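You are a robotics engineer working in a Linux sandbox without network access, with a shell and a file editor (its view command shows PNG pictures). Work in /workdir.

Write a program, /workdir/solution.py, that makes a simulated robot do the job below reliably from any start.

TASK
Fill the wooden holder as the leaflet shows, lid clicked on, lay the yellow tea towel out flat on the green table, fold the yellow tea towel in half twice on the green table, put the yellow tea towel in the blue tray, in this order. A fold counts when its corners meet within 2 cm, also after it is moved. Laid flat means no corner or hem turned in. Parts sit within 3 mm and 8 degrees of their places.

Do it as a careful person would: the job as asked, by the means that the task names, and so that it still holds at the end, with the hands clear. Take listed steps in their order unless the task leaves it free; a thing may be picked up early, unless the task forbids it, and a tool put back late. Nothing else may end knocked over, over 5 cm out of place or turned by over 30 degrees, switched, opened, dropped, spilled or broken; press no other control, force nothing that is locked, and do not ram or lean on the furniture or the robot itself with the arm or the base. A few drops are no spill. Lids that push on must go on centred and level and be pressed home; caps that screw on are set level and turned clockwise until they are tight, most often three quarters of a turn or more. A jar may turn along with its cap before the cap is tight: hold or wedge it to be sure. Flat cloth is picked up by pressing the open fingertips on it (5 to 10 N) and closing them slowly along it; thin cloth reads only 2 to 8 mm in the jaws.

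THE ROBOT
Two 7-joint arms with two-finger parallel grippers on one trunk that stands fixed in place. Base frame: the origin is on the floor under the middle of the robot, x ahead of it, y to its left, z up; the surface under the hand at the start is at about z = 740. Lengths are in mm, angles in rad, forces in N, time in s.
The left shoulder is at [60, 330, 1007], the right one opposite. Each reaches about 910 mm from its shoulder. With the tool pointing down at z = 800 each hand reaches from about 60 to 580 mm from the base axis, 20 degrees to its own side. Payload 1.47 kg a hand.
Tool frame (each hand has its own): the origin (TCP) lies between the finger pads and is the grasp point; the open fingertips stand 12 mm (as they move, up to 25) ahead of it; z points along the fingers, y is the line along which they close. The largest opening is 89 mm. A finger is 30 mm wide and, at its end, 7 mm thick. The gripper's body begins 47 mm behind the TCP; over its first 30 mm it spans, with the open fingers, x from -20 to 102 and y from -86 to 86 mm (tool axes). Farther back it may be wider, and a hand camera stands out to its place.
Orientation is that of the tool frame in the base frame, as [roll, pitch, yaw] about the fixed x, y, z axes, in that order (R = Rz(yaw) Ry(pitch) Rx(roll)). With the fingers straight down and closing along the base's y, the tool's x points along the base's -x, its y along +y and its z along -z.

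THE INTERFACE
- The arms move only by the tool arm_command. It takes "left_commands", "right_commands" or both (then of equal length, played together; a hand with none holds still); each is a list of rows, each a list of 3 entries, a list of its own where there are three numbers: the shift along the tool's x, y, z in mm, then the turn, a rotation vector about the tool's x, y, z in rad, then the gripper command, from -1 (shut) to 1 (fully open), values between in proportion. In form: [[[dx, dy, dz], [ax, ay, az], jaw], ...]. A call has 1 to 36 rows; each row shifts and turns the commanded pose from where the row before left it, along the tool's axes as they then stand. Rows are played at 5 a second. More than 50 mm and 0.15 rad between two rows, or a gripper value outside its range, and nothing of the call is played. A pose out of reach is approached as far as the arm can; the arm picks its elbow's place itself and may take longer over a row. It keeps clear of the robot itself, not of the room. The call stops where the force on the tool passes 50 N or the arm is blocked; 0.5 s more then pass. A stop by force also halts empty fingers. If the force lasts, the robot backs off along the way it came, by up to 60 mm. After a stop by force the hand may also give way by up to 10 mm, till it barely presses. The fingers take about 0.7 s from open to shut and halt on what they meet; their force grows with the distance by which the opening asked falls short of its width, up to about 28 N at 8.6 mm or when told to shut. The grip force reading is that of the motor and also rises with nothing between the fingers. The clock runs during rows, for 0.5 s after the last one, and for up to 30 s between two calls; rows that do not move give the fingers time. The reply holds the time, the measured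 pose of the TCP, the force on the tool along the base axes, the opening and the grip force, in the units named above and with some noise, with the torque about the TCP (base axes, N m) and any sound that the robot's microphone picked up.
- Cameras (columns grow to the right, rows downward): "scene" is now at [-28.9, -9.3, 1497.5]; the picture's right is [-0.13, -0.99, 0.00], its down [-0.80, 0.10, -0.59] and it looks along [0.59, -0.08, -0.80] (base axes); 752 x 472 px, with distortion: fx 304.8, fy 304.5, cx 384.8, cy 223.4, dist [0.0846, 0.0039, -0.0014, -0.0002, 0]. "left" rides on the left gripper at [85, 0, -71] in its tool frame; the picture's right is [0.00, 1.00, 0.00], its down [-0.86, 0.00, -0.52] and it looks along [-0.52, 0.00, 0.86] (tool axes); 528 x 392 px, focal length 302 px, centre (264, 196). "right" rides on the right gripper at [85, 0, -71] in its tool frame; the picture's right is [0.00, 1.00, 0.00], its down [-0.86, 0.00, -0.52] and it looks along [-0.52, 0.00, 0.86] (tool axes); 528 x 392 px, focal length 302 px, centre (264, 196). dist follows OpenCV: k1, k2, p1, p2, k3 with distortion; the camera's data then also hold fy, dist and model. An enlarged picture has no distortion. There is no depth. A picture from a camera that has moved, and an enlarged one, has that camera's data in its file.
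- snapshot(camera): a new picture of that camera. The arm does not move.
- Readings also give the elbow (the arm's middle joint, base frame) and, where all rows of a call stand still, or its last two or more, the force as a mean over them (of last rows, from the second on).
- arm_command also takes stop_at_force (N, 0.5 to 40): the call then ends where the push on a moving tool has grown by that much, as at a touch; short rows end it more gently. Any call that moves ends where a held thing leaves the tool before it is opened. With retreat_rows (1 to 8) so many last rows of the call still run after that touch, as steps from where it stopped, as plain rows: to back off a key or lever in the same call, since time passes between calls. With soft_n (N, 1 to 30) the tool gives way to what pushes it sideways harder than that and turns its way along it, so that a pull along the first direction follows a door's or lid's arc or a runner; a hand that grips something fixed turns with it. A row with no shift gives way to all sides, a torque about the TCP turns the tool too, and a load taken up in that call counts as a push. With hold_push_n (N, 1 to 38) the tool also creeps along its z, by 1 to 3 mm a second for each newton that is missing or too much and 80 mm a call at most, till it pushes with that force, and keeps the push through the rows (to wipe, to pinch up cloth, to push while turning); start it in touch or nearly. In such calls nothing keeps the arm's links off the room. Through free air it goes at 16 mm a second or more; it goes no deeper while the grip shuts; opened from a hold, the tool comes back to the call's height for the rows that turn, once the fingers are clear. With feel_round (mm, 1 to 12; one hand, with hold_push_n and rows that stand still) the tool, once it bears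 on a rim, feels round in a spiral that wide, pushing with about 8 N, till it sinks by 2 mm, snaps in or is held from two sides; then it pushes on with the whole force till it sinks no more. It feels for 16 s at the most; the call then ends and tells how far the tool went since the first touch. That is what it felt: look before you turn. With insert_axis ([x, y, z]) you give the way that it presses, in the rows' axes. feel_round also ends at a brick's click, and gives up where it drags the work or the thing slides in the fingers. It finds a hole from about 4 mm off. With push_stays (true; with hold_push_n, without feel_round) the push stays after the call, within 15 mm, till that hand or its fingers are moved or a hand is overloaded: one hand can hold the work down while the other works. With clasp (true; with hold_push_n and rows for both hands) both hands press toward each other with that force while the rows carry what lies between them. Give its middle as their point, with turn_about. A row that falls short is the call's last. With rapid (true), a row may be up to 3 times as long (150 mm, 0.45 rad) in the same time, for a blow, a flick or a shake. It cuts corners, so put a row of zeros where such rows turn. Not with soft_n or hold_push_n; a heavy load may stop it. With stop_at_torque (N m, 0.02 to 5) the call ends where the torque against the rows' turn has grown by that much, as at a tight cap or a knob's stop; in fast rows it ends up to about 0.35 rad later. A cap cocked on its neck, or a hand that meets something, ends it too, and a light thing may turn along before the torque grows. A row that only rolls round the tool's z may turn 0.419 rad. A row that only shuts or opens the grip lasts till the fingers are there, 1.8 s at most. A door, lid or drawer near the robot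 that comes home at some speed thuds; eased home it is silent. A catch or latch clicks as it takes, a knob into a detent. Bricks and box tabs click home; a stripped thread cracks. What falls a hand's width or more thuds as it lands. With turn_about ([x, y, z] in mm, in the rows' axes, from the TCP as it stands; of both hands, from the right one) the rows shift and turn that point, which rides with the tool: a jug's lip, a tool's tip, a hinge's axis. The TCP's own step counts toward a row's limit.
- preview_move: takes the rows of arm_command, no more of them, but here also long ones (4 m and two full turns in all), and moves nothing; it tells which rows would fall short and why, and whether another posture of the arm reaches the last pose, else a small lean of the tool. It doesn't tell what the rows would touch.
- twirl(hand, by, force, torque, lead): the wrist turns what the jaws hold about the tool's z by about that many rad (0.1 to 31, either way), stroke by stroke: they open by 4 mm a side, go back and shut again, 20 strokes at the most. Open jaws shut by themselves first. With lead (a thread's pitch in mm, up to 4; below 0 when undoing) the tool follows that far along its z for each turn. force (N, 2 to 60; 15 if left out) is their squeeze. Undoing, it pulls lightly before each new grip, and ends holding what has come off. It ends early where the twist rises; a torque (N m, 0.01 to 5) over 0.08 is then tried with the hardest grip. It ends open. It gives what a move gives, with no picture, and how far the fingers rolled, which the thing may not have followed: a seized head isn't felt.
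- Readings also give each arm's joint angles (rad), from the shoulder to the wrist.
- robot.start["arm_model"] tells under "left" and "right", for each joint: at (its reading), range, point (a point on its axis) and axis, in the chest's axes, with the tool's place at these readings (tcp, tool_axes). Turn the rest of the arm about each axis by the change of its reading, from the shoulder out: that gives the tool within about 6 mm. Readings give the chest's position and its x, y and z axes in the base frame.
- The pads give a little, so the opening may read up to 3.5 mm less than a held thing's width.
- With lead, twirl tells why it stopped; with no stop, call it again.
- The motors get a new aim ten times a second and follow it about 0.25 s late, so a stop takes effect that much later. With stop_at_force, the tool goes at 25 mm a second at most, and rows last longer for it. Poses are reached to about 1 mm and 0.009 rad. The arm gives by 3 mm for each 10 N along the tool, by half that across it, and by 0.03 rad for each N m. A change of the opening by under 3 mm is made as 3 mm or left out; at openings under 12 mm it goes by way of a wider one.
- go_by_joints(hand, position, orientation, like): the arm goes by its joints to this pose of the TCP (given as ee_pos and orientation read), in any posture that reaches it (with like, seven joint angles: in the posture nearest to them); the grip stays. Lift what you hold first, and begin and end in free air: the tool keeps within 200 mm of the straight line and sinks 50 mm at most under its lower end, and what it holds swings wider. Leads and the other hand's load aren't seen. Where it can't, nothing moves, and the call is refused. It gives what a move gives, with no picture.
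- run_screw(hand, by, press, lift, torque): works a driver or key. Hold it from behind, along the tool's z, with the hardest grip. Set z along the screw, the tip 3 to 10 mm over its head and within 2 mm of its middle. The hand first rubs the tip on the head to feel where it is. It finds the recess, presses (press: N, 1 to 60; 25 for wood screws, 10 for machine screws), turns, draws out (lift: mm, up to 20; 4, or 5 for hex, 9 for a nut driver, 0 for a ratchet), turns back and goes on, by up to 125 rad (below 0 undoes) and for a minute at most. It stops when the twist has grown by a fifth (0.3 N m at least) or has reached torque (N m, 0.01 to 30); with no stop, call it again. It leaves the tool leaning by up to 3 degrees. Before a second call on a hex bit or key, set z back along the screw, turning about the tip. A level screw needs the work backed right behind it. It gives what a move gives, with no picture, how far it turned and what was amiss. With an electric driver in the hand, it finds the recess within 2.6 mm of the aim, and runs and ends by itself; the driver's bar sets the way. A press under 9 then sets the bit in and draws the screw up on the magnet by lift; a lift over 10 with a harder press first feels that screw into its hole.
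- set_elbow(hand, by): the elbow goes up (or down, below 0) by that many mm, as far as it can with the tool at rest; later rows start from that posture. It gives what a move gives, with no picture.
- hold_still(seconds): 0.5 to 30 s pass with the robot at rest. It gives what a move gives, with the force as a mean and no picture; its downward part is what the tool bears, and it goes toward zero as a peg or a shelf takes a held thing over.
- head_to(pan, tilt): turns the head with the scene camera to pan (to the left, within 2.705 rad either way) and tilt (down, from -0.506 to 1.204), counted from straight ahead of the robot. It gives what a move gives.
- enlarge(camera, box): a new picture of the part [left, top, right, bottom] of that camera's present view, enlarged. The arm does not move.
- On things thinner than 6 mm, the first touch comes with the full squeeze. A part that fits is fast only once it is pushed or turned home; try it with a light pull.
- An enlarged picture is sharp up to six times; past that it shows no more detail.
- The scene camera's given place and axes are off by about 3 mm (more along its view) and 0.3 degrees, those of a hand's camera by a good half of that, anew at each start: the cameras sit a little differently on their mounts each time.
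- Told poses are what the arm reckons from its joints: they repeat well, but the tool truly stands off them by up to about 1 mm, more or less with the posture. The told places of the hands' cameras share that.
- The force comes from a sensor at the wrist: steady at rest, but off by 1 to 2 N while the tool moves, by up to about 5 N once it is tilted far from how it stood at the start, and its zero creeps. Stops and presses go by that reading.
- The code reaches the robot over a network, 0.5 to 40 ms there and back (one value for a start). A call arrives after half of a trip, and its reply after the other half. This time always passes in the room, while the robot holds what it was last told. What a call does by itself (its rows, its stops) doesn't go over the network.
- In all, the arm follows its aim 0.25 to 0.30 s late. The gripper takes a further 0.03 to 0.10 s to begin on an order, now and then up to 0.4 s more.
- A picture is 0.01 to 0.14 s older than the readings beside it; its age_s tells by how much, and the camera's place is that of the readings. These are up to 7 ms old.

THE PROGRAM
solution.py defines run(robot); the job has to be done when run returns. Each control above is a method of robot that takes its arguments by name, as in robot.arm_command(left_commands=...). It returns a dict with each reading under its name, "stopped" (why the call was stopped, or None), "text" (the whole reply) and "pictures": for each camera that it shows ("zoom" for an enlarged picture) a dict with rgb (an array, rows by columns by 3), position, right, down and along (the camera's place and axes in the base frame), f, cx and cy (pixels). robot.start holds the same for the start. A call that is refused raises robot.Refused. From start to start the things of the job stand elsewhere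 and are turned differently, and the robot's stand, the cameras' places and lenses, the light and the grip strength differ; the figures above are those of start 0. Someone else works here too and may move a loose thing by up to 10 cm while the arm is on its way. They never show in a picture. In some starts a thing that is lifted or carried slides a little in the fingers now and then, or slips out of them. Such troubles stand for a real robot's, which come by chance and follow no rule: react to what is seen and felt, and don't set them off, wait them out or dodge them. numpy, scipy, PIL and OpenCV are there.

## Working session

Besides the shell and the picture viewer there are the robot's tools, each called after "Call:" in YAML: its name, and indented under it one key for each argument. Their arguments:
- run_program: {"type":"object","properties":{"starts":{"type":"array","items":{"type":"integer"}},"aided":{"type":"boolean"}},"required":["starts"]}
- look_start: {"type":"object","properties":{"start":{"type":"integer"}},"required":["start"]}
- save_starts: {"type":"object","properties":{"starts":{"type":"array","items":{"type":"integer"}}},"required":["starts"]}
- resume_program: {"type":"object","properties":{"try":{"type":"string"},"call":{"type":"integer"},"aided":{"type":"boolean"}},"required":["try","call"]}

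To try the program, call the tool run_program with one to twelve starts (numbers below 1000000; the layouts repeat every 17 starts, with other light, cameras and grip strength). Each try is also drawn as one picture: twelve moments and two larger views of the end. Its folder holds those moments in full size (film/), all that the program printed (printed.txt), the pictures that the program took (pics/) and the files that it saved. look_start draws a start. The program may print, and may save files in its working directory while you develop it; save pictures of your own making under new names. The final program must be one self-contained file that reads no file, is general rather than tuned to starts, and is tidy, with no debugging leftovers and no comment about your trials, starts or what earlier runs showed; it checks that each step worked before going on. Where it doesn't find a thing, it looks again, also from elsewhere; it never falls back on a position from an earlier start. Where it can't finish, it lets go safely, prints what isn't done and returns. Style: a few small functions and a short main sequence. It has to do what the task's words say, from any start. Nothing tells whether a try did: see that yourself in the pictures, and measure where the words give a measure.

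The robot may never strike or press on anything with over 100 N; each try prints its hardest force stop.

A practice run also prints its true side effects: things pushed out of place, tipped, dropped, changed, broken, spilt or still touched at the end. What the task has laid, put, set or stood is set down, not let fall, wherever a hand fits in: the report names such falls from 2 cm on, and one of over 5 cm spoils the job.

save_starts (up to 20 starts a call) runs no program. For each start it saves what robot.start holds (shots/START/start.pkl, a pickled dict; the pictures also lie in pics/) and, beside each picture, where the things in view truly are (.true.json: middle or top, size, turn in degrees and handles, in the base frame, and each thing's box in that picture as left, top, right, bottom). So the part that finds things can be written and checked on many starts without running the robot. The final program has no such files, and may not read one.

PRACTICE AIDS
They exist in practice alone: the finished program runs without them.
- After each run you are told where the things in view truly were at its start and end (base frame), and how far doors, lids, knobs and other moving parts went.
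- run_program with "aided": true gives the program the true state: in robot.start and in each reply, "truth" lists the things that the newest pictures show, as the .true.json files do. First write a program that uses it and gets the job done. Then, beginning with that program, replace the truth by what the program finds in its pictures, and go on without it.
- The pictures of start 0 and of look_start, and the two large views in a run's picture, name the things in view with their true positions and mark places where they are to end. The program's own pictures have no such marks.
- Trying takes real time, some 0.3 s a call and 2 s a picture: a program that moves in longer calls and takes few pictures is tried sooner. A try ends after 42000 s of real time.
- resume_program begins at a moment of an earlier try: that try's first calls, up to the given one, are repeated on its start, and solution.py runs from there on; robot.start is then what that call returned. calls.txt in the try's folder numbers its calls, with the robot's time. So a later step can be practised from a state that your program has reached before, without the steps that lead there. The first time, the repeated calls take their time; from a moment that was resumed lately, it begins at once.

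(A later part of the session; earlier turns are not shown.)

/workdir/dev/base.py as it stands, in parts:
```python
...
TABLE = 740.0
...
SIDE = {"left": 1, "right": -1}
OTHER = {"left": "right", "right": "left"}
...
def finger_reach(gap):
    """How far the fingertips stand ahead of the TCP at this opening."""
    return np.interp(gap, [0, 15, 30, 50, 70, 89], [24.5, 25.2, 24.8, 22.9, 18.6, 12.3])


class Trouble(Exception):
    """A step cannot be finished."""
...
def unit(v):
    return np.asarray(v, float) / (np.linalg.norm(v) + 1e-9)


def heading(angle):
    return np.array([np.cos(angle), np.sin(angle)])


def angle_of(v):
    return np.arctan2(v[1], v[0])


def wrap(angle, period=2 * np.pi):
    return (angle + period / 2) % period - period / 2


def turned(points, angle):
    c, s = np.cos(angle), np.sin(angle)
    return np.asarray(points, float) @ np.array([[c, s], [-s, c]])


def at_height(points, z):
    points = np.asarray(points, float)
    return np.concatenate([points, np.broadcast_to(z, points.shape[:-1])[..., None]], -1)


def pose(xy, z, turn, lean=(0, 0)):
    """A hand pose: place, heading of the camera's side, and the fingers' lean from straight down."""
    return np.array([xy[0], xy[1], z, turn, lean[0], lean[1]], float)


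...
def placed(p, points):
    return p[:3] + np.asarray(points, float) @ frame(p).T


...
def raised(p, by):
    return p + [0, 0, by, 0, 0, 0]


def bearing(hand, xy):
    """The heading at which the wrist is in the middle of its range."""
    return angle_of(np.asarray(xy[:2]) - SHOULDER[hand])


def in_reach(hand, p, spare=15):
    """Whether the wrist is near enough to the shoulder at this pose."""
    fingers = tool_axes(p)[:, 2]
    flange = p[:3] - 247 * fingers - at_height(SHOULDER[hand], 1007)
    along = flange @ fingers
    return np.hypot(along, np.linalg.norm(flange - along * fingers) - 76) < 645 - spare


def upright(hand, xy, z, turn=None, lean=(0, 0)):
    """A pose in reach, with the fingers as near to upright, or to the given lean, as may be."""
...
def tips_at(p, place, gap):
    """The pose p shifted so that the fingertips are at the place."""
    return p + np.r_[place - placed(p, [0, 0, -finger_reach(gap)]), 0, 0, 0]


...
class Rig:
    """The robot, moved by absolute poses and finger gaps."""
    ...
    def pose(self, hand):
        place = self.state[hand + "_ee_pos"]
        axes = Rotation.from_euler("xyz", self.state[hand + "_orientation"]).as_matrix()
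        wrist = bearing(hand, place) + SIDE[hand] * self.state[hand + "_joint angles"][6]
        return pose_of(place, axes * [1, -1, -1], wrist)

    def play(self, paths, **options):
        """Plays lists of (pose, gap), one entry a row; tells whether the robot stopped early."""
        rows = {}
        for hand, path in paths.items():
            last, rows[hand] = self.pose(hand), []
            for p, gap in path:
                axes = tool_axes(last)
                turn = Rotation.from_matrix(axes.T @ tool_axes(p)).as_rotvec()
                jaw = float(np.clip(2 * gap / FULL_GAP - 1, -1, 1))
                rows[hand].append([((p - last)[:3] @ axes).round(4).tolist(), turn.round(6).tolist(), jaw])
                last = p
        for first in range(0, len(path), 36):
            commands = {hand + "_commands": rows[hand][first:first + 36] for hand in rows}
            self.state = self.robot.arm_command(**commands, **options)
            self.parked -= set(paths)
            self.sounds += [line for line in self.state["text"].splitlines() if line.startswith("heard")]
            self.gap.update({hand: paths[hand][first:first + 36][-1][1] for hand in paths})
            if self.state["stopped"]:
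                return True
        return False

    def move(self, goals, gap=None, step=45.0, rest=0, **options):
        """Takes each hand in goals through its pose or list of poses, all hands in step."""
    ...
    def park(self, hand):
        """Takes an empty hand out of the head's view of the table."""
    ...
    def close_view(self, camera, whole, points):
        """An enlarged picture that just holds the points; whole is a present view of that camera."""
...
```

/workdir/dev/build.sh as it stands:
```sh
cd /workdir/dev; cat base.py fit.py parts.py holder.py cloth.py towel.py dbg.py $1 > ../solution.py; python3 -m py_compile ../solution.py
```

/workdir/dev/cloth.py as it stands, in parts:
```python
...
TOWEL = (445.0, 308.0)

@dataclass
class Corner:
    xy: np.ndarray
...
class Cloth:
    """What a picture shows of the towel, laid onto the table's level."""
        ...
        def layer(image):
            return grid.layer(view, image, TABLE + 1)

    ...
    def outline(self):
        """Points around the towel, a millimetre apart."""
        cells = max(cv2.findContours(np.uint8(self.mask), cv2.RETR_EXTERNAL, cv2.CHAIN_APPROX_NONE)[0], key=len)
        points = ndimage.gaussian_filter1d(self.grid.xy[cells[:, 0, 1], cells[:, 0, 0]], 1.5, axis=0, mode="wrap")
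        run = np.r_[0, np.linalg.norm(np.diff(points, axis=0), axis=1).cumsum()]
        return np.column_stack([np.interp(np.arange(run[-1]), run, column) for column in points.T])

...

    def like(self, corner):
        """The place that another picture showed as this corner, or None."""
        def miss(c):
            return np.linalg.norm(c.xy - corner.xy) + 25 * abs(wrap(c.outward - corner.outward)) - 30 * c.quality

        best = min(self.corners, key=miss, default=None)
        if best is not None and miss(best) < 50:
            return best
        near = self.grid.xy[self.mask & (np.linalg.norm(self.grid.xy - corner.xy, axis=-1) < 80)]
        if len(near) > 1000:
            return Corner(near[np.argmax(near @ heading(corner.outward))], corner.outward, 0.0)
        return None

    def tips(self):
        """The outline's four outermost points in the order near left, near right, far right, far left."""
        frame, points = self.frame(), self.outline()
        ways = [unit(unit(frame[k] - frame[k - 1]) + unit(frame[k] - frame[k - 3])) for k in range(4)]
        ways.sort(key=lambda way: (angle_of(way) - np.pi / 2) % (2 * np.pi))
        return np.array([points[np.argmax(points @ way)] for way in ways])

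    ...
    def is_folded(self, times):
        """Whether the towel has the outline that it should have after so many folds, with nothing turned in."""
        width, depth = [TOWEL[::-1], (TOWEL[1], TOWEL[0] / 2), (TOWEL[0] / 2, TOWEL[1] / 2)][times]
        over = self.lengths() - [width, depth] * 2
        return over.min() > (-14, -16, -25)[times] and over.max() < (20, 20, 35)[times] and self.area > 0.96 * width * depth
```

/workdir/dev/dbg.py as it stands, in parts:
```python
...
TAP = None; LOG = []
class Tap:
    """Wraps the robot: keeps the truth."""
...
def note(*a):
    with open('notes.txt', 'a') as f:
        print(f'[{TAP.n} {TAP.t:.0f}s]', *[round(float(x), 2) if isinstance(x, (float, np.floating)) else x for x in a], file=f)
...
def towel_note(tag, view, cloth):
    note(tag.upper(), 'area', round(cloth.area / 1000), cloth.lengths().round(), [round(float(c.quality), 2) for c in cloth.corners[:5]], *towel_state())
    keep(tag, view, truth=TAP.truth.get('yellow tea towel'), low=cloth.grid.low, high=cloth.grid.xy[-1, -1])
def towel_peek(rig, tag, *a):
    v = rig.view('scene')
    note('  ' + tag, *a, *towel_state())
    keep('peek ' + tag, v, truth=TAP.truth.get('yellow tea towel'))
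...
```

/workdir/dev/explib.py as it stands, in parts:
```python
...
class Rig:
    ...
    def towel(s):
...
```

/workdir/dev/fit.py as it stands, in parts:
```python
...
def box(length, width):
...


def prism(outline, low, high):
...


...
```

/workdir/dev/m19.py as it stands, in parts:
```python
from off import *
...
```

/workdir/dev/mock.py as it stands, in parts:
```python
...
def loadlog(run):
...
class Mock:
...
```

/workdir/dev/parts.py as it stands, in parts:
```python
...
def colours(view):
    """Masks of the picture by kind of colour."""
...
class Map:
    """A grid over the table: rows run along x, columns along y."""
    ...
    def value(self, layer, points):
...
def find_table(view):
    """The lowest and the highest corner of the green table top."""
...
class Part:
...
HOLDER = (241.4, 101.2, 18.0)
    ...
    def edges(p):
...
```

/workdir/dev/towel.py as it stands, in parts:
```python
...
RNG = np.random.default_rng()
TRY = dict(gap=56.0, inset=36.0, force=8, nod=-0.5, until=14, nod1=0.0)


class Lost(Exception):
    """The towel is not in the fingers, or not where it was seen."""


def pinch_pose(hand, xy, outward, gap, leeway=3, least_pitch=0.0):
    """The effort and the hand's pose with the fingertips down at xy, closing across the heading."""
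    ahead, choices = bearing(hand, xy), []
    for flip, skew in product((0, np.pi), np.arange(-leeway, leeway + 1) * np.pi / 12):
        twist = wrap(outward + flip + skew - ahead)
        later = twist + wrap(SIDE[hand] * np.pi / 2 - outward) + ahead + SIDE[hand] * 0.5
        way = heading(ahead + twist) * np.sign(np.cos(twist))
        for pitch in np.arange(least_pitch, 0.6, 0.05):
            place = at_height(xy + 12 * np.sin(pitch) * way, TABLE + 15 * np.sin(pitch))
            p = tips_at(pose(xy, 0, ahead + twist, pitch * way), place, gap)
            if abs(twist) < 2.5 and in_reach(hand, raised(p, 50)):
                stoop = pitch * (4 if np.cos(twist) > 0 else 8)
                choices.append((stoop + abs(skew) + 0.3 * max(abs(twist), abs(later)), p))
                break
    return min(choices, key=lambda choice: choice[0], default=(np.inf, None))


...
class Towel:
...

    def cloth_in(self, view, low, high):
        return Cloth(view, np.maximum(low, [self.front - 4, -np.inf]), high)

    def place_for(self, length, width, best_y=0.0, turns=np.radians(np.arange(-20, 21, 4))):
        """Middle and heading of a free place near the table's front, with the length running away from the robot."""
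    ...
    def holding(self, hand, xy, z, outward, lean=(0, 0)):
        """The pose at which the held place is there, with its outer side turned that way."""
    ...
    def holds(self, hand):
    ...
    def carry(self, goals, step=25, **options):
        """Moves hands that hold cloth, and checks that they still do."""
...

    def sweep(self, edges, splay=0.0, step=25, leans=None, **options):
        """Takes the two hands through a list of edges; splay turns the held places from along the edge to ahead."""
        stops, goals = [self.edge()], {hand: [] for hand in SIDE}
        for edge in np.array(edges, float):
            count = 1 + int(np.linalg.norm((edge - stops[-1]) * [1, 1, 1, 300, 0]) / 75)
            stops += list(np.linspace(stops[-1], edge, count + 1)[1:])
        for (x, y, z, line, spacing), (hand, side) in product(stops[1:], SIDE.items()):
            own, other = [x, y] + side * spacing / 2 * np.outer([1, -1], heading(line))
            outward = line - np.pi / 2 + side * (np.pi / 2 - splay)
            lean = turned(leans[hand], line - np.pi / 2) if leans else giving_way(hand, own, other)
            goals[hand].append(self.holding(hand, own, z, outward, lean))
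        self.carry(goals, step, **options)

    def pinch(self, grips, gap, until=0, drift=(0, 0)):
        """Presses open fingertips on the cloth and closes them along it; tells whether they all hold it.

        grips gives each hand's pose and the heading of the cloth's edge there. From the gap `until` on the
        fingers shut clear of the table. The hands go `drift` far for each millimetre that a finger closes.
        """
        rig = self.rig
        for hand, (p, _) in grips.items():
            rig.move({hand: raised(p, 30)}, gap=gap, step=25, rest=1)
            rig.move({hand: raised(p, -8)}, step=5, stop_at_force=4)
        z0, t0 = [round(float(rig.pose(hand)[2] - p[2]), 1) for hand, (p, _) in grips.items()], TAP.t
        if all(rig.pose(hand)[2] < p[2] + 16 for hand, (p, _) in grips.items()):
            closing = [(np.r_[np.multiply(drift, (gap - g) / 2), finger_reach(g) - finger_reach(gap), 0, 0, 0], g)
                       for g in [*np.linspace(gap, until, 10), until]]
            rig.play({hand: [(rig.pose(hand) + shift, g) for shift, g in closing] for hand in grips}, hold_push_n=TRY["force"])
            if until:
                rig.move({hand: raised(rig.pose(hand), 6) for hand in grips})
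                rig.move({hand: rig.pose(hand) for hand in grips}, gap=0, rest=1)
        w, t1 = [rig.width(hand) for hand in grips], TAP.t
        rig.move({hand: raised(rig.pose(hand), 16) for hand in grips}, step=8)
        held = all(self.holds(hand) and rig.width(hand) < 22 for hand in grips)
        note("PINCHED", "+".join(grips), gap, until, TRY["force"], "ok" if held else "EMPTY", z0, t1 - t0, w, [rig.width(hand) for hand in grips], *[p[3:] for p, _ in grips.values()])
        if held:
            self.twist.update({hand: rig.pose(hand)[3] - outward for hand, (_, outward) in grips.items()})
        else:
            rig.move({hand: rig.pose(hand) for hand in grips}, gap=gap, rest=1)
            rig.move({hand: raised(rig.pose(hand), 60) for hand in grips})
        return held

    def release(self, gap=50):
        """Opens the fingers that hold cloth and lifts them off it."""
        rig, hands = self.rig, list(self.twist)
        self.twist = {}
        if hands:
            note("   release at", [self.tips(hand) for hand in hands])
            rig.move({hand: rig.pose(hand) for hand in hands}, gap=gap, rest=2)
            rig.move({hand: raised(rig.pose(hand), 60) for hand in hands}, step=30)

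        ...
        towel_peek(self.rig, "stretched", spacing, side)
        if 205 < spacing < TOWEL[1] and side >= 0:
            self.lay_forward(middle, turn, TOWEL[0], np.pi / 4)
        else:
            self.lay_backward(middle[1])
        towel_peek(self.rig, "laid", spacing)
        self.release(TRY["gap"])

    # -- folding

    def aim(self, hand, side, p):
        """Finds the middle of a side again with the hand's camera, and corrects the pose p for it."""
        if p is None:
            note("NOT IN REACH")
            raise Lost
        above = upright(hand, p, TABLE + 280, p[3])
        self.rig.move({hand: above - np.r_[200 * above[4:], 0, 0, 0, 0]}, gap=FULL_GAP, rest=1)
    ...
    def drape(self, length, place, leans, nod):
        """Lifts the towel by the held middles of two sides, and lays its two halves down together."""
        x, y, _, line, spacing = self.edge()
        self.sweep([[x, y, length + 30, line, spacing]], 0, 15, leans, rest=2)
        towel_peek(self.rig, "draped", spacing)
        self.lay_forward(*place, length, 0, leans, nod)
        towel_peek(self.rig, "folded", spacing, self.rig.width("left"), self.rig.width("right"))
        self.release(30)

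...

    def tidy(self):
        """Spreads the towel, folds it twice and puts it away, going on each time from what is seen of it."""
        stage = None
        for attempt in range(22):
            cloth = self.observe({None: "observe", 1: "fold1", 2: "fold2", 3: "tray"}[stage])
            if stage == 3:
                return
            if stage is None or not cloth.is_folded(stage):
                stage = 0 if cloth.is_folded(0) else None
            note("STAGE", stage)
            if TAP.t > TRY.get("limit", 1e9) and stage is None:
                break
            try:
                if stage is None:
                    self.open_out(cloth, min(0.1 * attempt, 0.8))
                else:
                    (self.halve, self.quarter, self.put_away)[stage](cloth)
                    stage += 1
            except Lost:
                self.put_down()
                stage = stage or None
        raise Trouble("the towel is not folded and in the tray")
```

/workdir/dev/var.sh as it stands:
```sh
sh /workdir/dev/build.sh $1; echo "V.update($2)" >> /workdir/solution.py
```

```bash
cd /workdir/dev; cp towel.py towel2.py; python3 - <<'E'
import re
s=open('towel.py').read()
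head=s[:s.index('def pinch_pose')]
head=head.replace("TRY = dict(gap=56.0, inset=36.0, force=8, nod=-0.5, until=14, nod1=0.0)","TRY = dict(gap=56.0, inset=36.0, force=8, nod=-0.5, until=14, nod1=0.0, grip='side', hgap=40, hin=30, hside=24, iron=0, back=0)")
fold=s[s.index('    # -- folding'):s.index('    def tidy')]
new=head+'''def pinch_pose(hand, xy, outward, gap, leeway=3, least_pitch=0.0, later=0.0):
    """The effort and the hand's pose with the fingertips down at xy, closing across the heading.

    The wrist must have room to turn by `later`.
    """
    ahead, choices = bearing(hand, xy), []
    for flip, skew in product((0, np.pi), np.arange(-leeway, leeway + 1) * np.pi / 12):
        twist = wrap(outward + flip + skew - ahead)
        way = heading(ahead + twist) * np.sign(np.cos(twist))
        for pitch in np.arange(least_pitch, 0.65, 0.05):
            place = at_height(xy + 12 * np.sin(pitch) * way, TABLE + 15 * np.sin(pitch))
            p = tips_at(pose(xy, 0, ahead + twist, pitch * way), place, gap)
            if abs(twist) < 2.5 and in_reach(hand, raised(p, 50)):
                stoop = pitch * (4 if np.cos(twist) > 0 else 8)
                choices.append((stoop + abs(skew) + 0.3 * max(abs(twist), abs(twist + later)), p))
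                break
    return min(choices, key=lambda choice: choice[0], default=(np.inf, None))


def inside(corner):
    return corner.xy - TRY["inset"] * heading(corner.outward)


def giving_way(hand, xy, other):
    """The lean of a hand that makes room for the other arm, which reaches past it."""
    crowding = np.clip(2 - SIDE[hand] * (xy[1] - other[1]) / 100, 0, 1) * np.clip((other[0] - xy[0]) / 100, 0, 1)
    return 0.6 * crowding * heading(bearing(hand, xy))


class Towel:
    """Spreads, folds and carries the towel."""

    def __init__(self, rig, table, holder):
        self.rig, self.table, self.front = rig, table, table[0][0]
        self.lane = min(50, placed(holder, prism(box(*HOLDER[:2]), 0, 0))[:, 1].min() - 80)  # leftmost way past the holder
        self.grid = Map(table[0] - 40, table[1] + 40, 4)
        self.free = np.ones(self.grid.shape, bool)
        self.twist = {}  # for each hand that holds cloth: its heading less that of the way out from the other hand

    def observe(self, tag="observe"):
        """The towel as the head sees it with the empty hands out of the way."""
        rig, (low, high) = self.rig, self.table
        for hand in SIDE.keys() - self.twist.keys():
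            rig.park(hand)
        whole = rig.view("scene")
        cloth = Cloth(whole, low - [0, 40], high + [0, 40], 2.5)
        if cloth.area < 5000:
            raise Trouble("the towel is nowhere to be seen")
        if not self.twist:
            bare = ndimage.distance_transform_edt(cloth.grid.value(cloth.mask, self.grid.xy) < 0.5) > 3
            self.free[bare] = self.grid.layer(whole, colours(whole)["green"], TABLE)[bare] > 0.5
            self.free &= ((self.grid.xy > low) & (self.grid.xy < high)).all(-1)
            self.room = (ndimage.distance_transform_edt(self.free) - ndimage.distance_transform_edt(~self.free)) * self.grid.cell
        frame = cloth.frame()
        close = rig.close_view("scene", whole, at_height(frame.mean(0) + 1.15 * (frame - frame.mean(0)), TABLE))
        cloth = self.cloth_in(close, frame.min(0) - 40, frame.max(0) + 40)
        towel_note(tag, close, cloth)
        return cloth

'''+s[s.index('    def cloth_in'):s.index('    def sweep')]+'''    def sweep(self, edges, step=25, leans=None, **options):
        """Takes the two hands through a list of edges."""
        stops, goals = [self.edge()], {hand: [] for hand in SIDE}
        for edge in np.array(edges, float):
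            count = 1 + int(np.linalg.norm((edge - stops[-1]) * [1, 1, 1, 300, 0]) / 75)
            stops += list(np.linspace(stops[-1], edge, count + 1)[1:])
        for (x, y, z, line, spacing), (hand, side) in product(stops[1:], SIDE.items()):
            own, other = [x, y] + side * spacing / 2 * np.outer([1, -1], heading(line))
            lean = turned(leans[hand], line - np.pi / 2) if leans else giving_way(hand, own, other)
            goals[hand].append(self.holding(hand, own, z, line + (side - 1) * np.pi / 2, lean))
        self.carry(goals, step, **options)

'''+s[s.index('    def pinch(self'):s.index('    def release')].replace('''            rig.move({hand: raised(p, 30)}, gap=gap, step=25, rest=1)
''','''            rig.move({hand: raised(p, 30)}, gap=gap, step=25, rest=1)
            if np.linalg.norm(rig.pose(hand)[:2] - p[:2]) > 10:
                note("NOT REACHED", hand, rig.pose(hand) - p, rig.state["text"][:300])
                raise Lost
''')+'''    def release(self, gap=50, hands=SIDE):
        """Opens the fingers that hold cloth and lifts them off it."""
        rig, hands = self.rig, [hand for hand in hands if self.twist.pop(hand, None) is not None]
        if hands:
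            note("   release at", [self.tips(hand) for hand in hands])
            rig.move({hand: rig.pose(hand) for hand in hands}, gap=gap, rest=2)
            rig.move({hand: raised(rig.pose(hand), 60) for hand in hands}, step=30)

    def put_down(self):
        """After a mishap, lets whatever is still held sink onto the free middle of the table."""
        self.release(hands=[hand for hand in self.twist if not self.holds(hand)])
        if any(self.tips(hand)[2] > 60 or self.tips(hand)[0] < self.front for hand in self.twist):
            for hand in SIDE.keys() - self.twist.keys():
                self.rig.park(hand)
            y, ways = self.place_for(*TOWEL)[0][1], {}
            for hand in self.twist:
                own = y + 110 * SIDE[hand] * (len(self.twist) - 1)
                stops = [(self.tips(hand)[:2], 480), ((self.front + 300, own), 480), ((self.front + 150, own), 30)]
                ways[hand] = [self.holding(hand, xy, z, SIDE[hand] * np.pi / 2) for xy, z in stops]
            self.rig.move(ways, step=25)
        self.release()

    # -- spreading

    def effort(self, hand, corner):
        spot = inside(corner)
        if spot[0] < self.front + 16:
            return np.inf
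        cramped = spot[0] > self.front + 45 and self.grid.value(self.room, spot[None])[0] < 30
        return pinch_pose(hand, spot, corner.outward, TRY["gap"])[0] + 12 * cramped

    def choose_corners(self, cloth, chance):
        """Pointed places for the hands: far apart, and best of all a true corner for the left one."""
        efforts = {(hand, k): self.effort(hand, c) for hand in SIDE for k, c in enumerate(cloth.corners)}
        choices = [(np.tanh(3 * cloth.corners[k].quality) - 0.15 * effort - 1 + chance * RNG.random(), {hand: cloth.corners[k]})
                   for (hand, k), effort in efforts.items()]
        for (i, a), (j, b) in permutations(enumerate(cloth.corners), 2):
            line, apart = angle_of(inside(a) - inside(b)), np.linalg.norm(inside(a) - inside(b))
            worth = 2.5 * np.clip((a.quality - 0.15) / 0.3, 0, 1) + 0.7 * np.tanh(3 * b.quality) + 0.003 * min(apart, 350)
            worth += 0.3 * np.sin(line) - 0.15 * (efforts["left", i] + efforts["right", j]) + chance * RNG.random()
            if apart > 180 and np.sin(line) > -0.2:
                choices.append((worth, {"left": a, "right": b}))
        worth, corners = max(choices, key=lambda choice: choice[0], default=(-np.inf, None))
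        if worth == -np.inf:
            raise Trouble("the towel is out of reach")
        return corners

    def pinch_corners(self, corners):
        """Pinches up pointed places, the nearer one first."""
        rig, gap = self.rig, TRY["gap"]
        for hand in sorted(corners, key=lambda hand: corners[hand].xy[0]):
            corner = corners[hand]
            note("pinch", hand, corner.xy, corner.quality, corner.outward, true_miss(corner.xy))
            p = pinch_pose(hand, inside(corner), corner.outward, gap)[1]
            rig.move({hand: upright(hand, p, TABLE + 140, p[3])}, gap=gap)
            if not self.pinch({hand: (p, corner.outward)}, gap):
                raise Lost
            self.twist[hand] = -1.3 * SIDE[hand]
            if len(self.twist) < len(corners):
                xy = self.tips(hand)[:2]
                lean = giving_way(hand, xy, corners[OTHER[hand]].xy) - [0, 0.2 * SIDE[hand]]
                self.carry({hand: self.holding(hand, xy, 22, SIDE[hand] * np.pi / 2, lean)})

    def stretch(self):
        """Lifts the towel and pulls it taut between the hands; returns their spacing."""
        x, y, _, line, spacing = self.edge()
        spacing, high = max(spacing - 10, 180), [self.front + 130, self.lane - 130, 470, np.pi / 2]
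        self.sweep([[x, y, 200, line, spacing], [*high, spacing]], 30, rest=2)
        self.sweep([[*high, 540]], 5, stop_at_force=2.5)
        self.sweep([[*high, self.edge()[4] - 6]])
        towel_peek(self.rig, "stretched", self.edge()[4])
        return self.edge()[4]

    def lay_forward(self, middle, turn, length, leans=None, nod=0.0, low=16):
        """Draws what hangs from the hands over the table's front edge, so that it comes to lie behind them."""
        line, spacing, ahead = turn + np.pi / 2, self.edge()[4], heading(turn)
        start, end = middle - (middle[0] - self.front + 70) / ahead[0] * ahead, middle + (length / 2 - 25) * ahead
        self.sweep([[*start, length + 30, line, spacing], [*start, length / 2, line, spacing]], 30, leans, rest=2)
        leans = leans and {hand: lean + [nod, 0] for hand, lean in leans.items()}
        self.sweep([[*(end - 60 * ahead), low + 30, line, spacing], [*end, low, line, spacing]], 20, leans)

    def open_out(self, corners, keep_hold):
        """Lifts the towel by pointed places and lays it out; the left hand may keep hold of its corner."""
        self.pinch_corners(corners)
        if len(self.twist) == 1:
            hand, = self.twist
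            self.carry({hand: self.holding(hand, self.tips(hand)[:2], 200, SIDE[hand] * np.pi / 2)})
            return self.put_down()
        spacing = self.stretch()
        if spacing < 280:
            self.lay_forward(*self.place_for(*TOWEL), TOWEL[0])
        else:
            length = np.interp(spacing, [280, 380], [420, 340])
            self.lay_forward(np.array([self.front + 35 + length / 2, self.lane - spacing / 2]), 0, length, low=42)
        self.release(TRY["gap"], ["right"] if keep_hold and not 205 < spacing < 260 else SIDE)

    def next_corner(self, cloth):
        """The corner at the other end of the hem that leaves the left hand, or None."""
        held = self.tips("left")[:2]
        for corner in cloth.corners:
            away, way = np.linalg.norm(corner.xy - held), angle_of(corner.xy - held)
            fits = min(abs(away - 290), abs(away - 420)) < 35 and abs(wrap(way - corner.outward - np.pi / 4)) < 0.4
            note("    next?", corner.xy, corner.quality, away, wrap(way - corner.outward), fits)
            if fits and corner.quality > 0.15 and self.effort("right", corner) < 12:
                return corner
        return None

    def pinch_hem(self, corners, later):
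        """Pinches both corners of a short hem, with wrists that can then turn by `later`."""
        rig, grips = self.rig, {}
        inward = -unit(sum(heading(corner.outward) for corner in corners.values()))
        for hand in sorted(corners, key=lambda hand: corners[hand].xy[0]):
            corner, other = corners[hand], corners[OTHER[hand]]
            away, gap = angle_of(corner.xy - other.xy), TRY["hgap"] if TRY["grip"] == "side" else TRY["gap"]
            pitch = 0.4 * (other.xy[0] - corner.xy[0] > 200)
            note("pinch", hand, corner.xy, corner.quality, corner.outward, true_miss(corner.xy))
            if TRY["grip"] == "side":
                spot = corner.xy - TRY["hside"] * heading(away) + TRY["hin"] * turned(heading(away), np.pi / 2) * np.sign(inward @ turned(heading(away), np.pi / 2))
                p = pinch_pose(hand, spot, away, gap, 0, pitch, later)[1]
            else:
                p = pinch_pose(hand, inside(corner), corner.outward, gap, 3, pitch, later)[1]
            if p is None:
                note("NOT IN REACH")
                raise Lost
            rig.move({hand: [upright(hand, p, TABLE + 140, p[3], p[4:]), raised(p, 40)]}, gap=gap)
            grips[hand] = p, away
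        if not self.pinch(grips, gap):
            raise Lost
        return gap

    def let_lie(self, gap):
        rig, edge = self.rig, self.edge()
        if TRY["back"]:
            self.sweep([edge - np.r_[TRY["back"] * heading(edge[3] - np.pi / 2) * self.facing, 8, 0, 0]], 10)
        if TRY["iron"]:
            hands, drift = list(self.twist), heading(edge[3] - np.pi / 2) * self.facing * (TRY["grip"] == "side")
            rig.move({hand: raised(rig.pose(hand), -22) for hand in hands}, step=4, stop_at_force=2)
            opening = [(np.r_[drift * g / 2, finger_reach(g) - finger_reach(0), 0, 0, 0], g) for g in np.linspace(0, gap, 6)]
            rig.play({hand: [(rig.pose(hand) + shift, g) for shift, g in opening] for hand in hands}, hold_push_n=TRY["iron"])
        self.release(gap)

    def use_hem(self, left, right):
        """Lays the towel out by a short hem; one that faces the robot is first turned to the left."""
        facing = wrap(angle_of(left.xy - right.xy) - np.pi / 2)
        note("HEM", facing, np.linalg.norm(left.xy - right.xy))
        if abs(facing) < 1.85:
            gap, self.facing = self.pinch_hem({"left": left, "right": right}, -facing), 1
            self.stretch()
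            self.lay_forward(*self.place_for(*TOWEL), TOWEL[0])
        else:
            gap, self.facing = self.pinch_hem({"left": right, "right": left}, wrap(np.pi / 2 - facing)), -1
            x, y, _, line, spacing = self.edge()
            near, lane = self.front + 185, self.lane - 20
            self.sweep([[x, y, 200, line, spacing], [near + 45, lane - 270, 450, 1.05, spacing]], 30, rest=3)
            towel_peek(self.rig, "Y high", spacing)
            self.sweep([[near + 10, lane - 260, 140, 0.7, spacing]], 20)
            towel_peek(self.rig, "Y low", spacing)
            self.sweep([[near, lane - 50, 30, 0, spacing], [near, lane, 16, 0, spacing]], 20)
        self.let_lie(gap)

    def spread(self):
        """Works from any corner along the hems to a short one, and by that lays the towel out flat."""
        hems = kept = 0
        for attempt in range(40):
            cloth = self.observe()
            hem = cloth.short_hem() if hems < 6 else None
            if TAP.t > TRY.get("limit", 1e9):
                break
            try:
                if self.twist:
                    corner, kept = not hem and self.next_corner(cloth), kept + 1
                    self.open_out({"right": corner}, kept < 3) if corner else self.release(TRY["gap"])
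                elif cloth.is_folded(0):
                    return cloth
                elif hem:
                    hems += 1
                    self.use_hem(*hem)
                else:
                    corners, hems, kept = self.choose_corners(cloth, min(0.1 * attempt, 0.8)), 0, 0
                    self.open_out(corners, "left" in corners and corners["left"].quality > 0.3)
            except Lost:
                self.put_down()
        self.release()
        raise Trouble("the towel does not lie flat")

'''+fold.replace("self.sweep([[x, y, length + 30, line, spacing]], 0, 15, leans, rest=2)","self.sweep([[x, y, length + 30, line, spacing]], 15, leans, rest=2)").replace("self.lay_forward(*place, length, 0, leans, nod)","self.lay_forward(*place, length, leans, nod)")+'''    def tidy(self):
        """Spreads the towel, folds it twice and puts it away, going on each time from what is seen of it."""
        cloth, stage = self.spread(), 0
        for attempt in range(8):
            note("STAGE", stage)
            try:
                (self.halve, self.quarter, self.put_away)[stage](cloth)
                stage += 1
            except Lost:
                self.put_down()
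            cloth = self.observe(("observe", "fold1", "fold2", "tray")[stage])
            if stage == 3:
                return
            if not cloth.is_folded(stage):
                cloth, stage = self.spread(), 0
        raise Trouble("the towel is not folded and in the tray")
'''
open('towel.py','w').write(new)

c=open('cloth.py').read()
c=c[:c.index('    def like(')]+'''    def short_hem(self):
        """The two corners of a short hem that lies bare, left one first as seen from the cloth; else None."""
        choices = []
        for left, right in permutations(self.corners, 2):
            facing, apart = angle_of(left.xy - right.xy) - np.pi / 2, np.linalg.norm(left.xy - right.xy)
            askew = max(abs(wrap(left.outward - facing - np.pi / 4)), abs(wrap(right.outward - facing + np.pi / 4)))
            if -22 < apart - TOWEL[1] < 25 and askew < 0.35 and min(left.quality, right.quality) > 0.2:
                choices.append((min(left.quality, right.quality) - 0.5 * (abs(wrap(facing)) < 0.8), left, right))
        return max(choices, key=lambda choice: choice[0])[1:] if choices else None

'''+c[c.index('    def tips('):]
open('cloth.py','w').write(c)

b=open('base.py').read()
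b=b.replace('''            if self.state["stopped"]:
                return True
''','''            astray = max(np.linalg.norm((self.pose(hand) - paths[hand][first:first + 36][-1][0])[:3]) for hand in paths)
            if astray > 8 and not self.state["stopped"] and "hold_push_n" not in options:
                note("ASTRAY", astray, self.state["text"][:400])
            if self.state["stopped"] or astray > 25:
                return True
''')
open('base.py','w').write(b)
open('dbg.py','a').write('''def true_miss(xy):
    t = TAP.truth.get('yellow tea towel')
    return 'miss %d' % np.linalg.norm(np.array(t['own_corners'])[:, :2] - xy, axis=1).min() if t else ''
''')
E
cat > e13.py <<'E'
V = {}
def run(robot):
    robot = Tap(robot); rig = Rig(robot)
    rig.park('right'); rig.park('left')
    view = rig.view('scene'); table = find_table(view)
    th = robot.truth['wooden holder']
    holder = pose(th['centre'][:2], TABLE, np.radians(th['yaw']))
    t = Towel(rig, table, holder)
    try:
        c = t.observe()
        for var in V['vars']:
            TRY.update(var); note('VARIANT', var)
            for k in range(2):
                hem = c.short_hem()
                if not hem: note('NO HEM', [(k.xy, k.outward, k.quality) for k in c.corners]); return
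                t.use_hem(*hem); c = t.observe()
    except (Trouble, Lost) as e:
        note('TROUBLE', e); print(e)
    note('real', time.time()-robot.t0)
E
sh var.sh e13.py "vars=[dict(), dict(iron=3), dict(iron=0,back=15), dict(grip='diag',back=0)]"; cat > /tmp/t2.py <<'E'
exec(open('/workdir/dev/mock.py').read())
L=loadlog('010_start9')
H=[d for d in L if d['tag']=='compare'][-1]['holder']
m=Tap(Mock([d for d in L if d['tag']=='peek laid'][-1:])); rig=Rig(m)
table=(np.array([425.,-690]),np.array([1105.,490])); t=Towel(rig,table,H); t.observe()
m._r.pics=[d for d in L if d['n']==324]
c=Cloth(rig.view('scene'),*table); hem=c.short_hem(); print(hem)
t.use_hem(*hem)
l=Corner(np.array([450,30.]),2.35,.7); r=Corner(np.array([770,30.]),.78,.7)
for g in('side','diag'):
    TRY.update(grip=g,iron=3,back=10); t.use_hem(l,r)
t.open_out(t.choose_corners(c,0),True); print(t.twist); t.next_corner(c) ; t.open_out({'right':hem[0]},False); t.open_out({'right':hem[0]},False)
print(open('notes.txt').read()[-3500:])
E
python3 /tmp/t2.py
```

```text
(Corner(xy=array([ 469.61, -331.25]), outward=np.float64(-2.3039031096975107), quality=np.float64(0.5730824077932368)), Corner(xy=array([461.05, -13.59]), outward=np.float64(2.352537821747777), quality=np.float64(0.7140421705169392)))
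{'left': -1.3}
[4 0s] OBSERVE area 139 [313. 464. 228. 462.] [0.35, 0.24, 0.09, 0.04, 0.04]
[5 0s] HEM -3.11 317.78
[5 0s] pinch left [461.05 -13.59] 0.71 2.35 
[6 0s] pinch right [ 469.61 -331.25] 0.57 -2.3 
[13 0s] PINCHED left+right 40 0 8 ok [-8.0, -8.0] 0.0 [2.5, 2.5] [2.5, 2.5] [1.6 0.  0. ] [1.6 0.  0. ]
[15 0s]   Y high 269.78
[17 0s]   Y low 269.78
[18 0s]    release at [array([744.89,  30.  ,  16.  ]), array([475.11,  30.  ,  16.  ])]
[20 0s] HEM 1.57 320.0
[20 0s] pinch left [450.  30.] 0.7 2.35 
[21 0s] pinch right [770.  30.] 0.7 0.78 
[28 0s] PINCHED left+right 40 0 8 ok [-8.0, -8.0] 0.0 [2.5, 2.5] [2.5, 2.5] [-0.   0.4 -0. ] [-0.   0.3 -0. ]
[32 0s]   stretched 534.0
[32 0s] place [ 647.5 -195. ] 0.0 -4.0
[37 0s]    release at [array([855.  ,  72.  , -14.65]), array([ 855.  , -462.  ,  -14.65])]
[39 0s] HEM 1.57 320.0
[39 0s] pinch left [450.  30.] 0.7 2.35 
[40 0s] pinch right [770.  30.] 0.7 0.78 
[47 0s] PINCHED left+right 56.0 0 8 ok [-8.0, -8.0] 0.0 [2.5, 2.5] [2.5, 2.5] [-0.79  0.28 -0.28] [0.78 0.18 0.18]
[51 0s]   stretched 534.0
[51 0s] place [ 647.5 -195. ] 0.0 -4.0
[56 0s]    release at [array([835.  ,  72.  , -16.89]), array([ 835.  , -462.  ,  -16.89])]
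[58 0s] pinch left [461.05 -13.59] 0.71 2.35 
[63 0s] PINCHED left 56.0 0 8 ok [-8.0] 0.0 [2.5] [2.5] [-0.79  0.    0.  ]
[64 0s] pinch right [ 469.61 -331.25] 0.57 -2.3 
[69 0s] PINCHED right 56.0 0 8 ok [-8.0] 0.0 [2.5] [2.5] [0.84 0.   0.  ]
[73 0s]   stretched 534.0
[75 0s]    release at [array([ 775., -484.,   42.])]
[77 0s]     next? [461.05 -13.59] 0.71 320.33 0.99 True
[77 0s] pinch right [ 469.61 -331.25] 0.57 -2.3 
[82 0s] PINCHED right 56.0 0 8 ok [-8.0] 0.0 [2.5] [2.5] [0.84 0.   0.  ]
[86 0s]   stretched 534.0
[88 0s]    release at [array([775.,  50.,  42.]), array([ 775., -484.,   42.])]
[90 0s] pinch right [ 469.61 -331.25] 0.57 -2.3 
[95 0s] PINCHED right 56.0 0 8 ok [-8.0] 0.0 [2.5] [2.5] [0.84 0.   0.  ]
[97 0s] place [ 647.5 -195. ] 0.0 -4.0
[99 0s]    release at [array([ 575., -195.,   30.])]
```

Call:
resume_program:
  try: "010_start9"
  call: 324
  aided: true

```text
start 9: the program ran to its end; ended at 512 s after 27 calls; force stops 0; side effects: none; picture: runs/027_start9/film.png
truly, at the start (base frame, mm): wooden holder middle [761.0, 284.0, 769.0], turned -91.0 degrees; large pastry ring middle [627.0, 208.0, 748.0], turned -57.0 degrees; medium pastry ring middle [519.0, 405.0, 748.0], turned 91.0 degrees; small pastry ring middle [566.0, 86.0, 748.0], turned 103.0 degrees; tiny pastry ring middle [548.0, 252.0, 748.0], turned 161.0 degrees; round cake stamp middle [507.0, 479.0, 765.0], turned -123.0 degrees; square cake stamp middle [448.0, 356.0, 765.0], turned 57.0 degrees; triangular cake stamp middle [667.0, 336.0, 765.0], turned -136.0 degrees; oblong cake stamp middle [586.0, 393.0, 765.0], turned 99.0 degrees; dye pot middle [662.0, 474.0, 755.0], turned -25.0 degrees; dye pot lid middle [487.0, 265.0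, 746.0], turned -109.0 degrees; yellow tea towel middle [717.0, -80.0, 760.0], its own corners [[635.0, -123.0, 741.0], [722.0, -200.0, 752.0], [864.0, -25.0, 741.0], [720.0, 72.0, 741.0]], 28% lying open; green table top [765.0, -50.0, 740.0], turned -90.0 degrees; tray top [605.0, -466.0, 744.0], turned -91.0 degrees
truly, at the end (base frame, mm): wooden holder middle [760.0, 285.0, 769.0], turned -91.0 degrees; large pastry ring middle [761.0, 362.0, 766.0], turned -42.0 degrees; medium pastry ring middle [761.0, 363.0, 776.0], turned 84.0 degrees; small pastry ring middle [761.0, 362.0, 786.0], turned 131.0 degrees; tiny pastry ring middle [761.0, 363.0, 796.0], turned 172.0 degrees; round cake stamp middle [736.0, 303.0, 775.0], turned -142.0 degrees; square cake stamp middle [785.0, 302.0, 775.0], turned 89.0 degrees; triangular cake stamp middle [737.0, 251.0, 775.0], turned -91.0 degrees; oblong cake stamp middle [785.0, 250.0, 775.0], turned 90.0 degrees; dye pot middle [759.0, 198.0, 765.0], turned -35.0 degrees; dye pot lid middle [759.0, 198.0, 781.0], turned -103.0 degrees; yellow tea towel middle [598.0, -112.0, 745.0], its own corners [[750.0, 76.0, 741.0], [456.0, 62.0, 741.0], [530.0, -346.0, 752.0], [742.0, -120.0, 741.0]], 71% lying open; green table top [765.0, -50.0, 740.0], turned -90.0 degrees; blue tray middle [605.0, -466.0, 752.0], turned -91.0 degrees
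```

```bash
cd /workdir/dev; cut -c1-330 ../runs/027_start9/notes.txt; python3 m19.py 4 460 027_start9:0:999
```

```text
[5 447s] OBSERVE area 138 [310. 442. 306. 439.] [0.69, 0.55, 0.45, 0.13] [[459, -13, 741], [464, -325, 747], [905, -326, 744], [901, -20, 741]] open 0.95 top 752.0 sides [312. 441. 306. 442.] diag [545. 533.]
[5 447s] VARIANT {}
[5 447s] HEM -3.11 315.46
[5 447s] pinch left [456.05  -8.4 ] 0.69 2.33 miss 5
[6 451s] pinch right [ 464.46 -323.75] 0.55 -2.31 miss 1
[13 482s] PINCHED left+right 40 0 8 ok [2.5, 2.6] 18.3 [3.3, 3.0] [3.0, 3.0] [1.6 0.  0. ] [1.6 0.  0. ]
[15 488s]   Y high 267.53 [[733, -113, 1171], [560, -374, 1175], [595, -382, 780], [722, -100, 791]] open 0.07 top 1204.0 sides [313. 397. 309. 380.] diag [494. 499.]
[17 492s]   Y low 267.53 [[726, -123, 865], [486, -324, 863], [604, -362, 791], [736, -115, 741]] open 0.24 top 897.0 sides [313. 143. 284. 125.] diag [278. 348.]
[18 498s]    release at [array([736.46,  29.18,  16.18]), array([469.29,  29.34,  15.58])]
[26 508s] OBSERVE area 103 [409. 302. 235. 295.] [0.46, 0.29, 0.24, 0.11, 0.05] [[750, 76, 741], [456, 62, 741], [530, -346, 752], [742, -120, 741]] open 0.71 top 765.0 sides [294. 415. 310. 196.] diag [476. 339.]
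[26 508s] HEM -0.89 302.3
[26 508s] pinch right [ 535.21 -347.2 ] 0.46 -1.59 miss 5
[27 512s] pinch left [ 769.58 -156.28] 0.24 -0.35 miss 45
[27 512s] NOT IN REACH
[27 512s] TROUBLE 
[27 512s] real 197.46
```

View /workdir/view/m.png

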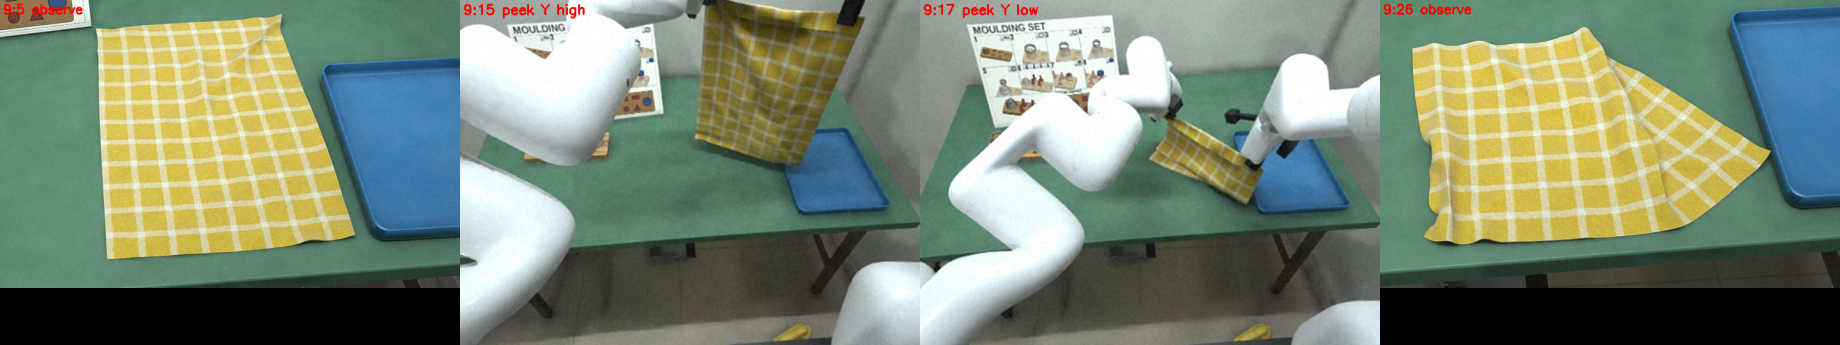

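```bash
cd /workdir/dev; python3 m19.py 1 1000 027_start9:26:999
```

```text
(no output)
```

View /workdir/view/m.png

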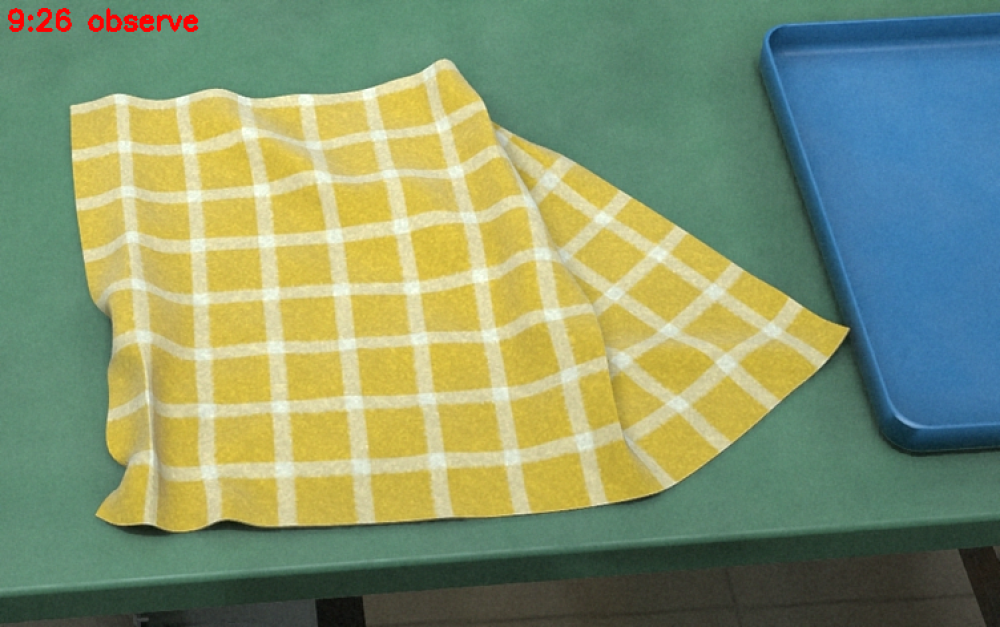

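```bash
cd /workdir/dev; python3 - <<'E'
s=open('towel.py').read()
a=s.index('    def pinch_hem'); b=s.index('    def let_lie'); c=s.index('    def use_hem'); d=s.index('    def spread')
s=s[:a]+'''    def pinch_hem(self, corners, facing, later):
        """Pinches both corners of a short hem, with wrists that can then turn by `later`."""
        rig, grips = self.rig, {}
        for hand in sorted(corners, key=lambda hand: corners[hand][0]):
            xy, other = corners[hand], corners[OTHER[hand]]
            away, gap = angle_of(xy - other), TRY["hgap"] if TRY["grip"] == "side" else TRY["gap"]
            pitch = 0.4 * (other[0] - xy[0] > 200)
            note("pinch", hand, xy, 1.0, true_miss(xy))
            if TRY["grip"] == "side":
                p = pinch_pose(hand, xy - TRY["hside"] * heading(away) - TRY["hin"] * heading(facing), away, gap, 0, pitch, later)[1]
            else:
                out = angle_of(heading(away) + heading(facing))
                p = pinch_pose(hand, xy - 36 * heading(out), out, gap, 3, pitch, later)[1]
            if p is None:
                note("NOT IN REACH")
                raise Lost
            rig.move({hand: [upright(hand, p, TABLE + 140, p[3], p[4:]), raised(p, 40)]}, gap=gap)
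            grips[hand] = p, away
        if not self.pinch(grips, gap):
            raise Lost
        return gap

'''+s[b:c]+'''    def turn_aside(self, left, right, facing):
        """Lays a short hem that faces the robot down on the left; returns where its corners then are."""
        gap, self.facing = self.pinch_hem({"left": right, "right": left}, facing, wrap(np.pi / 2 - facing)), -1
        x, y, _, line, spacing = self.edge()
        near, lane = self.front + 190, self.lane - 30
        self.sweep([[x, y, 200, line, spacing], [near + 45, lane - 250, 450, 1.05, spacing]], 30, rest=3)
        self.sweep([[near + 10, lane - 240, 140, 0.7, spacing], [near, lane - 50, 30, 0, spacing], [near, lane, 16, 0, spacing]], 20)
        self.let_lie(gap)
        cloth = self.observe()
        return [cloth.tip_near((near + side * 155, lane + 35), np.pi / 2 - side * np.pi / 4) for side in (-1, 1)]

    def use_hem(self, left, right):
        """Lays the towel out by a short hem, which must not turn over under the fingers."""
        facing = wrap(angle_of(left - right) - np.pi / 2)
        note("HEM", facing, np.linalg.norm(left - right))
        if abs(facing) > 1.85:
            left, right = self.turn_aside(left, right, facing)
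            facing = wrap(angle_of(left - right) - np.pi / 2)
        gap, self.facing = self.pinch_hem({"left": left, "right": right}, facing, -facing), 1
        self.stretch()
        self.lay_forward(*self.place_for(*TOWEL), TOWEL[0])
        self.let_lie(gap)

'''+s[d:]
s=s.replace("if hems < 6 else None","if hems < 3 else None")
s=s.replace('''class Lost(Exception):
    """The towel is not in the fingers, or not where it was seen."""


''','')
open('towel.py','w').write(s)
c=open('cloth.py').read()
c=c.replace("abs(wrap(facing)) < 0.8), left, right))","abs(wrap(facing)) < 0.8), left.xy, right.xy))")
c=c.replace('''    def tips(self):''','''    def tip_near(self, xy, outward):
        """The outline's outermost point in that direction, which has to be near the place."""
        points = self.outline()
        tip = points[np.argmax(points @ heading(outward))]
        if np.linalg.norm(tip - xy) > 50:
            note("NOT THERE", tip, xy)
            raise Lost
        return tip

    def tips(self):''')
c=c.replace('''@dataclass
class Corner''','''class Lost(Exception):
    """The towel is not in the fingers, or not where it should be."""


@dataclass
class Corner''')
open('cloth.py','w').write(c)
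e=open('e13.py').read()
e=e.replace('''            for k in range(2):
                hem = c.short_hem()
                if not hem: note('NO HEM', [(k.xy, k.outward, k.quality) for k in c.corners]); return
                t.use_hem(*hem); c = t.observe()
''','''            tips = c.tips()
            t.use_hem(tips[1], tips[0]); c = t.observe()
''')
open('e13.py','w').write(e)
E
sh var.sh e13.py "vars=[dict(), dict(iron=3), dict(iron=0,back=15), dict(grip='diag',back=0), dict(back=15), dict(grip='side',hgap=36,hin=24,back=12)]"
```

```text
(no output)
```

Call:
resume_program:
  try: "010_start9"
  call: 324
  aided: true

```text
start 9: the program ran to its end; ended at 816 s after 143 calls; force stops 0; side effects: none; picture: runs/028_start9/film.png
truly, at the start (base frame, mm): wooden holder middle [761.0, 284.0, 769.0], turned -91.0 degrees; large pastry ring middle [627.0, 208.0, 748.0], turned -57.0 degrees; medium pastry ring middle [519.0, 405.0, 748.0], turned 91.0 degrees; small pastry ring middle [566.0, 86.0, 748.0], turned 103.0 degrees; tiny pastry ring middle [548.0, 252.0, 748.0], turned 161.0 degrees; round cake stamp middle [507.0, 479.0, 765.0], turned -123.0 degrees; square cake stamp middle [448.0, 356.0, 765.0], turned 57.0 degrees; triangular cake stamp middle [667.0, 336.0, 765.0], turned -136.0 degrees; oblong cake stamp middle [586.0, 393.0, 765.0], turned 99.0 degrees; dye pot middle [662.0, 474.0, 755.0], turned -25.0 degrees; dye pot lid middle [487.0, 265.0, 746.0], turned -109.0 degrees; yellow tea towel middle [717.0, -80.0, 760.0], its own corners [[635.0, -123.0, 741.0], [722.0, -200.0, 752.0], [864.0, -25.0, 741.0], [720.0, 72.0, 741.0]], 28% lying open; green table top [765.0, -50.0, 740.0], turned -90.0 degrees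; tray top [605.0, -466.0, 744.0], turned -91.0 degrees
truly, at the end (base frame, mm): wooden holder middle [760.0, 285.0, 769.0], turned -91.0 degrees; large pastry ring middle [761.0, 362.0, 766.0], turned -42.0 degrees; medium pastry ring middle [761.0, 363.0, 776.0], turned 84.0 degrees; small pastry ring middle [761.0, 362.0, 786.0], turned 131.0 degrees; round cake stamp middle [736.0, 303.0, 775.0], turned -142.0 degrees; triangular cake stamp middle [737.0, 251.0, 775.0], turned -91.0 degrees; dye pot middle [759.0, 198.0, 765.0], turned -35.0 degrees; dye pot lid middle [759.0, 198.0, 781.0], turned -103.0 degrees; yellow tea towel middle [691.0, -177.0, 742.0], its own corners [[909.0, -317.0, 741.0], [900.0, -18.0, 741.0], [461.0, -30.0, 741.0], [477.0, -345.0, 741.0]], 93% lying open; green table top [765.0, -50.0, 740.0], turned -90.0 degrees; tray top [605.0, -466.0, 744.0], turned -91.0 degrees; blue tray middle [605.0, -466.0, 752.0], turned -91.0 degrees
```

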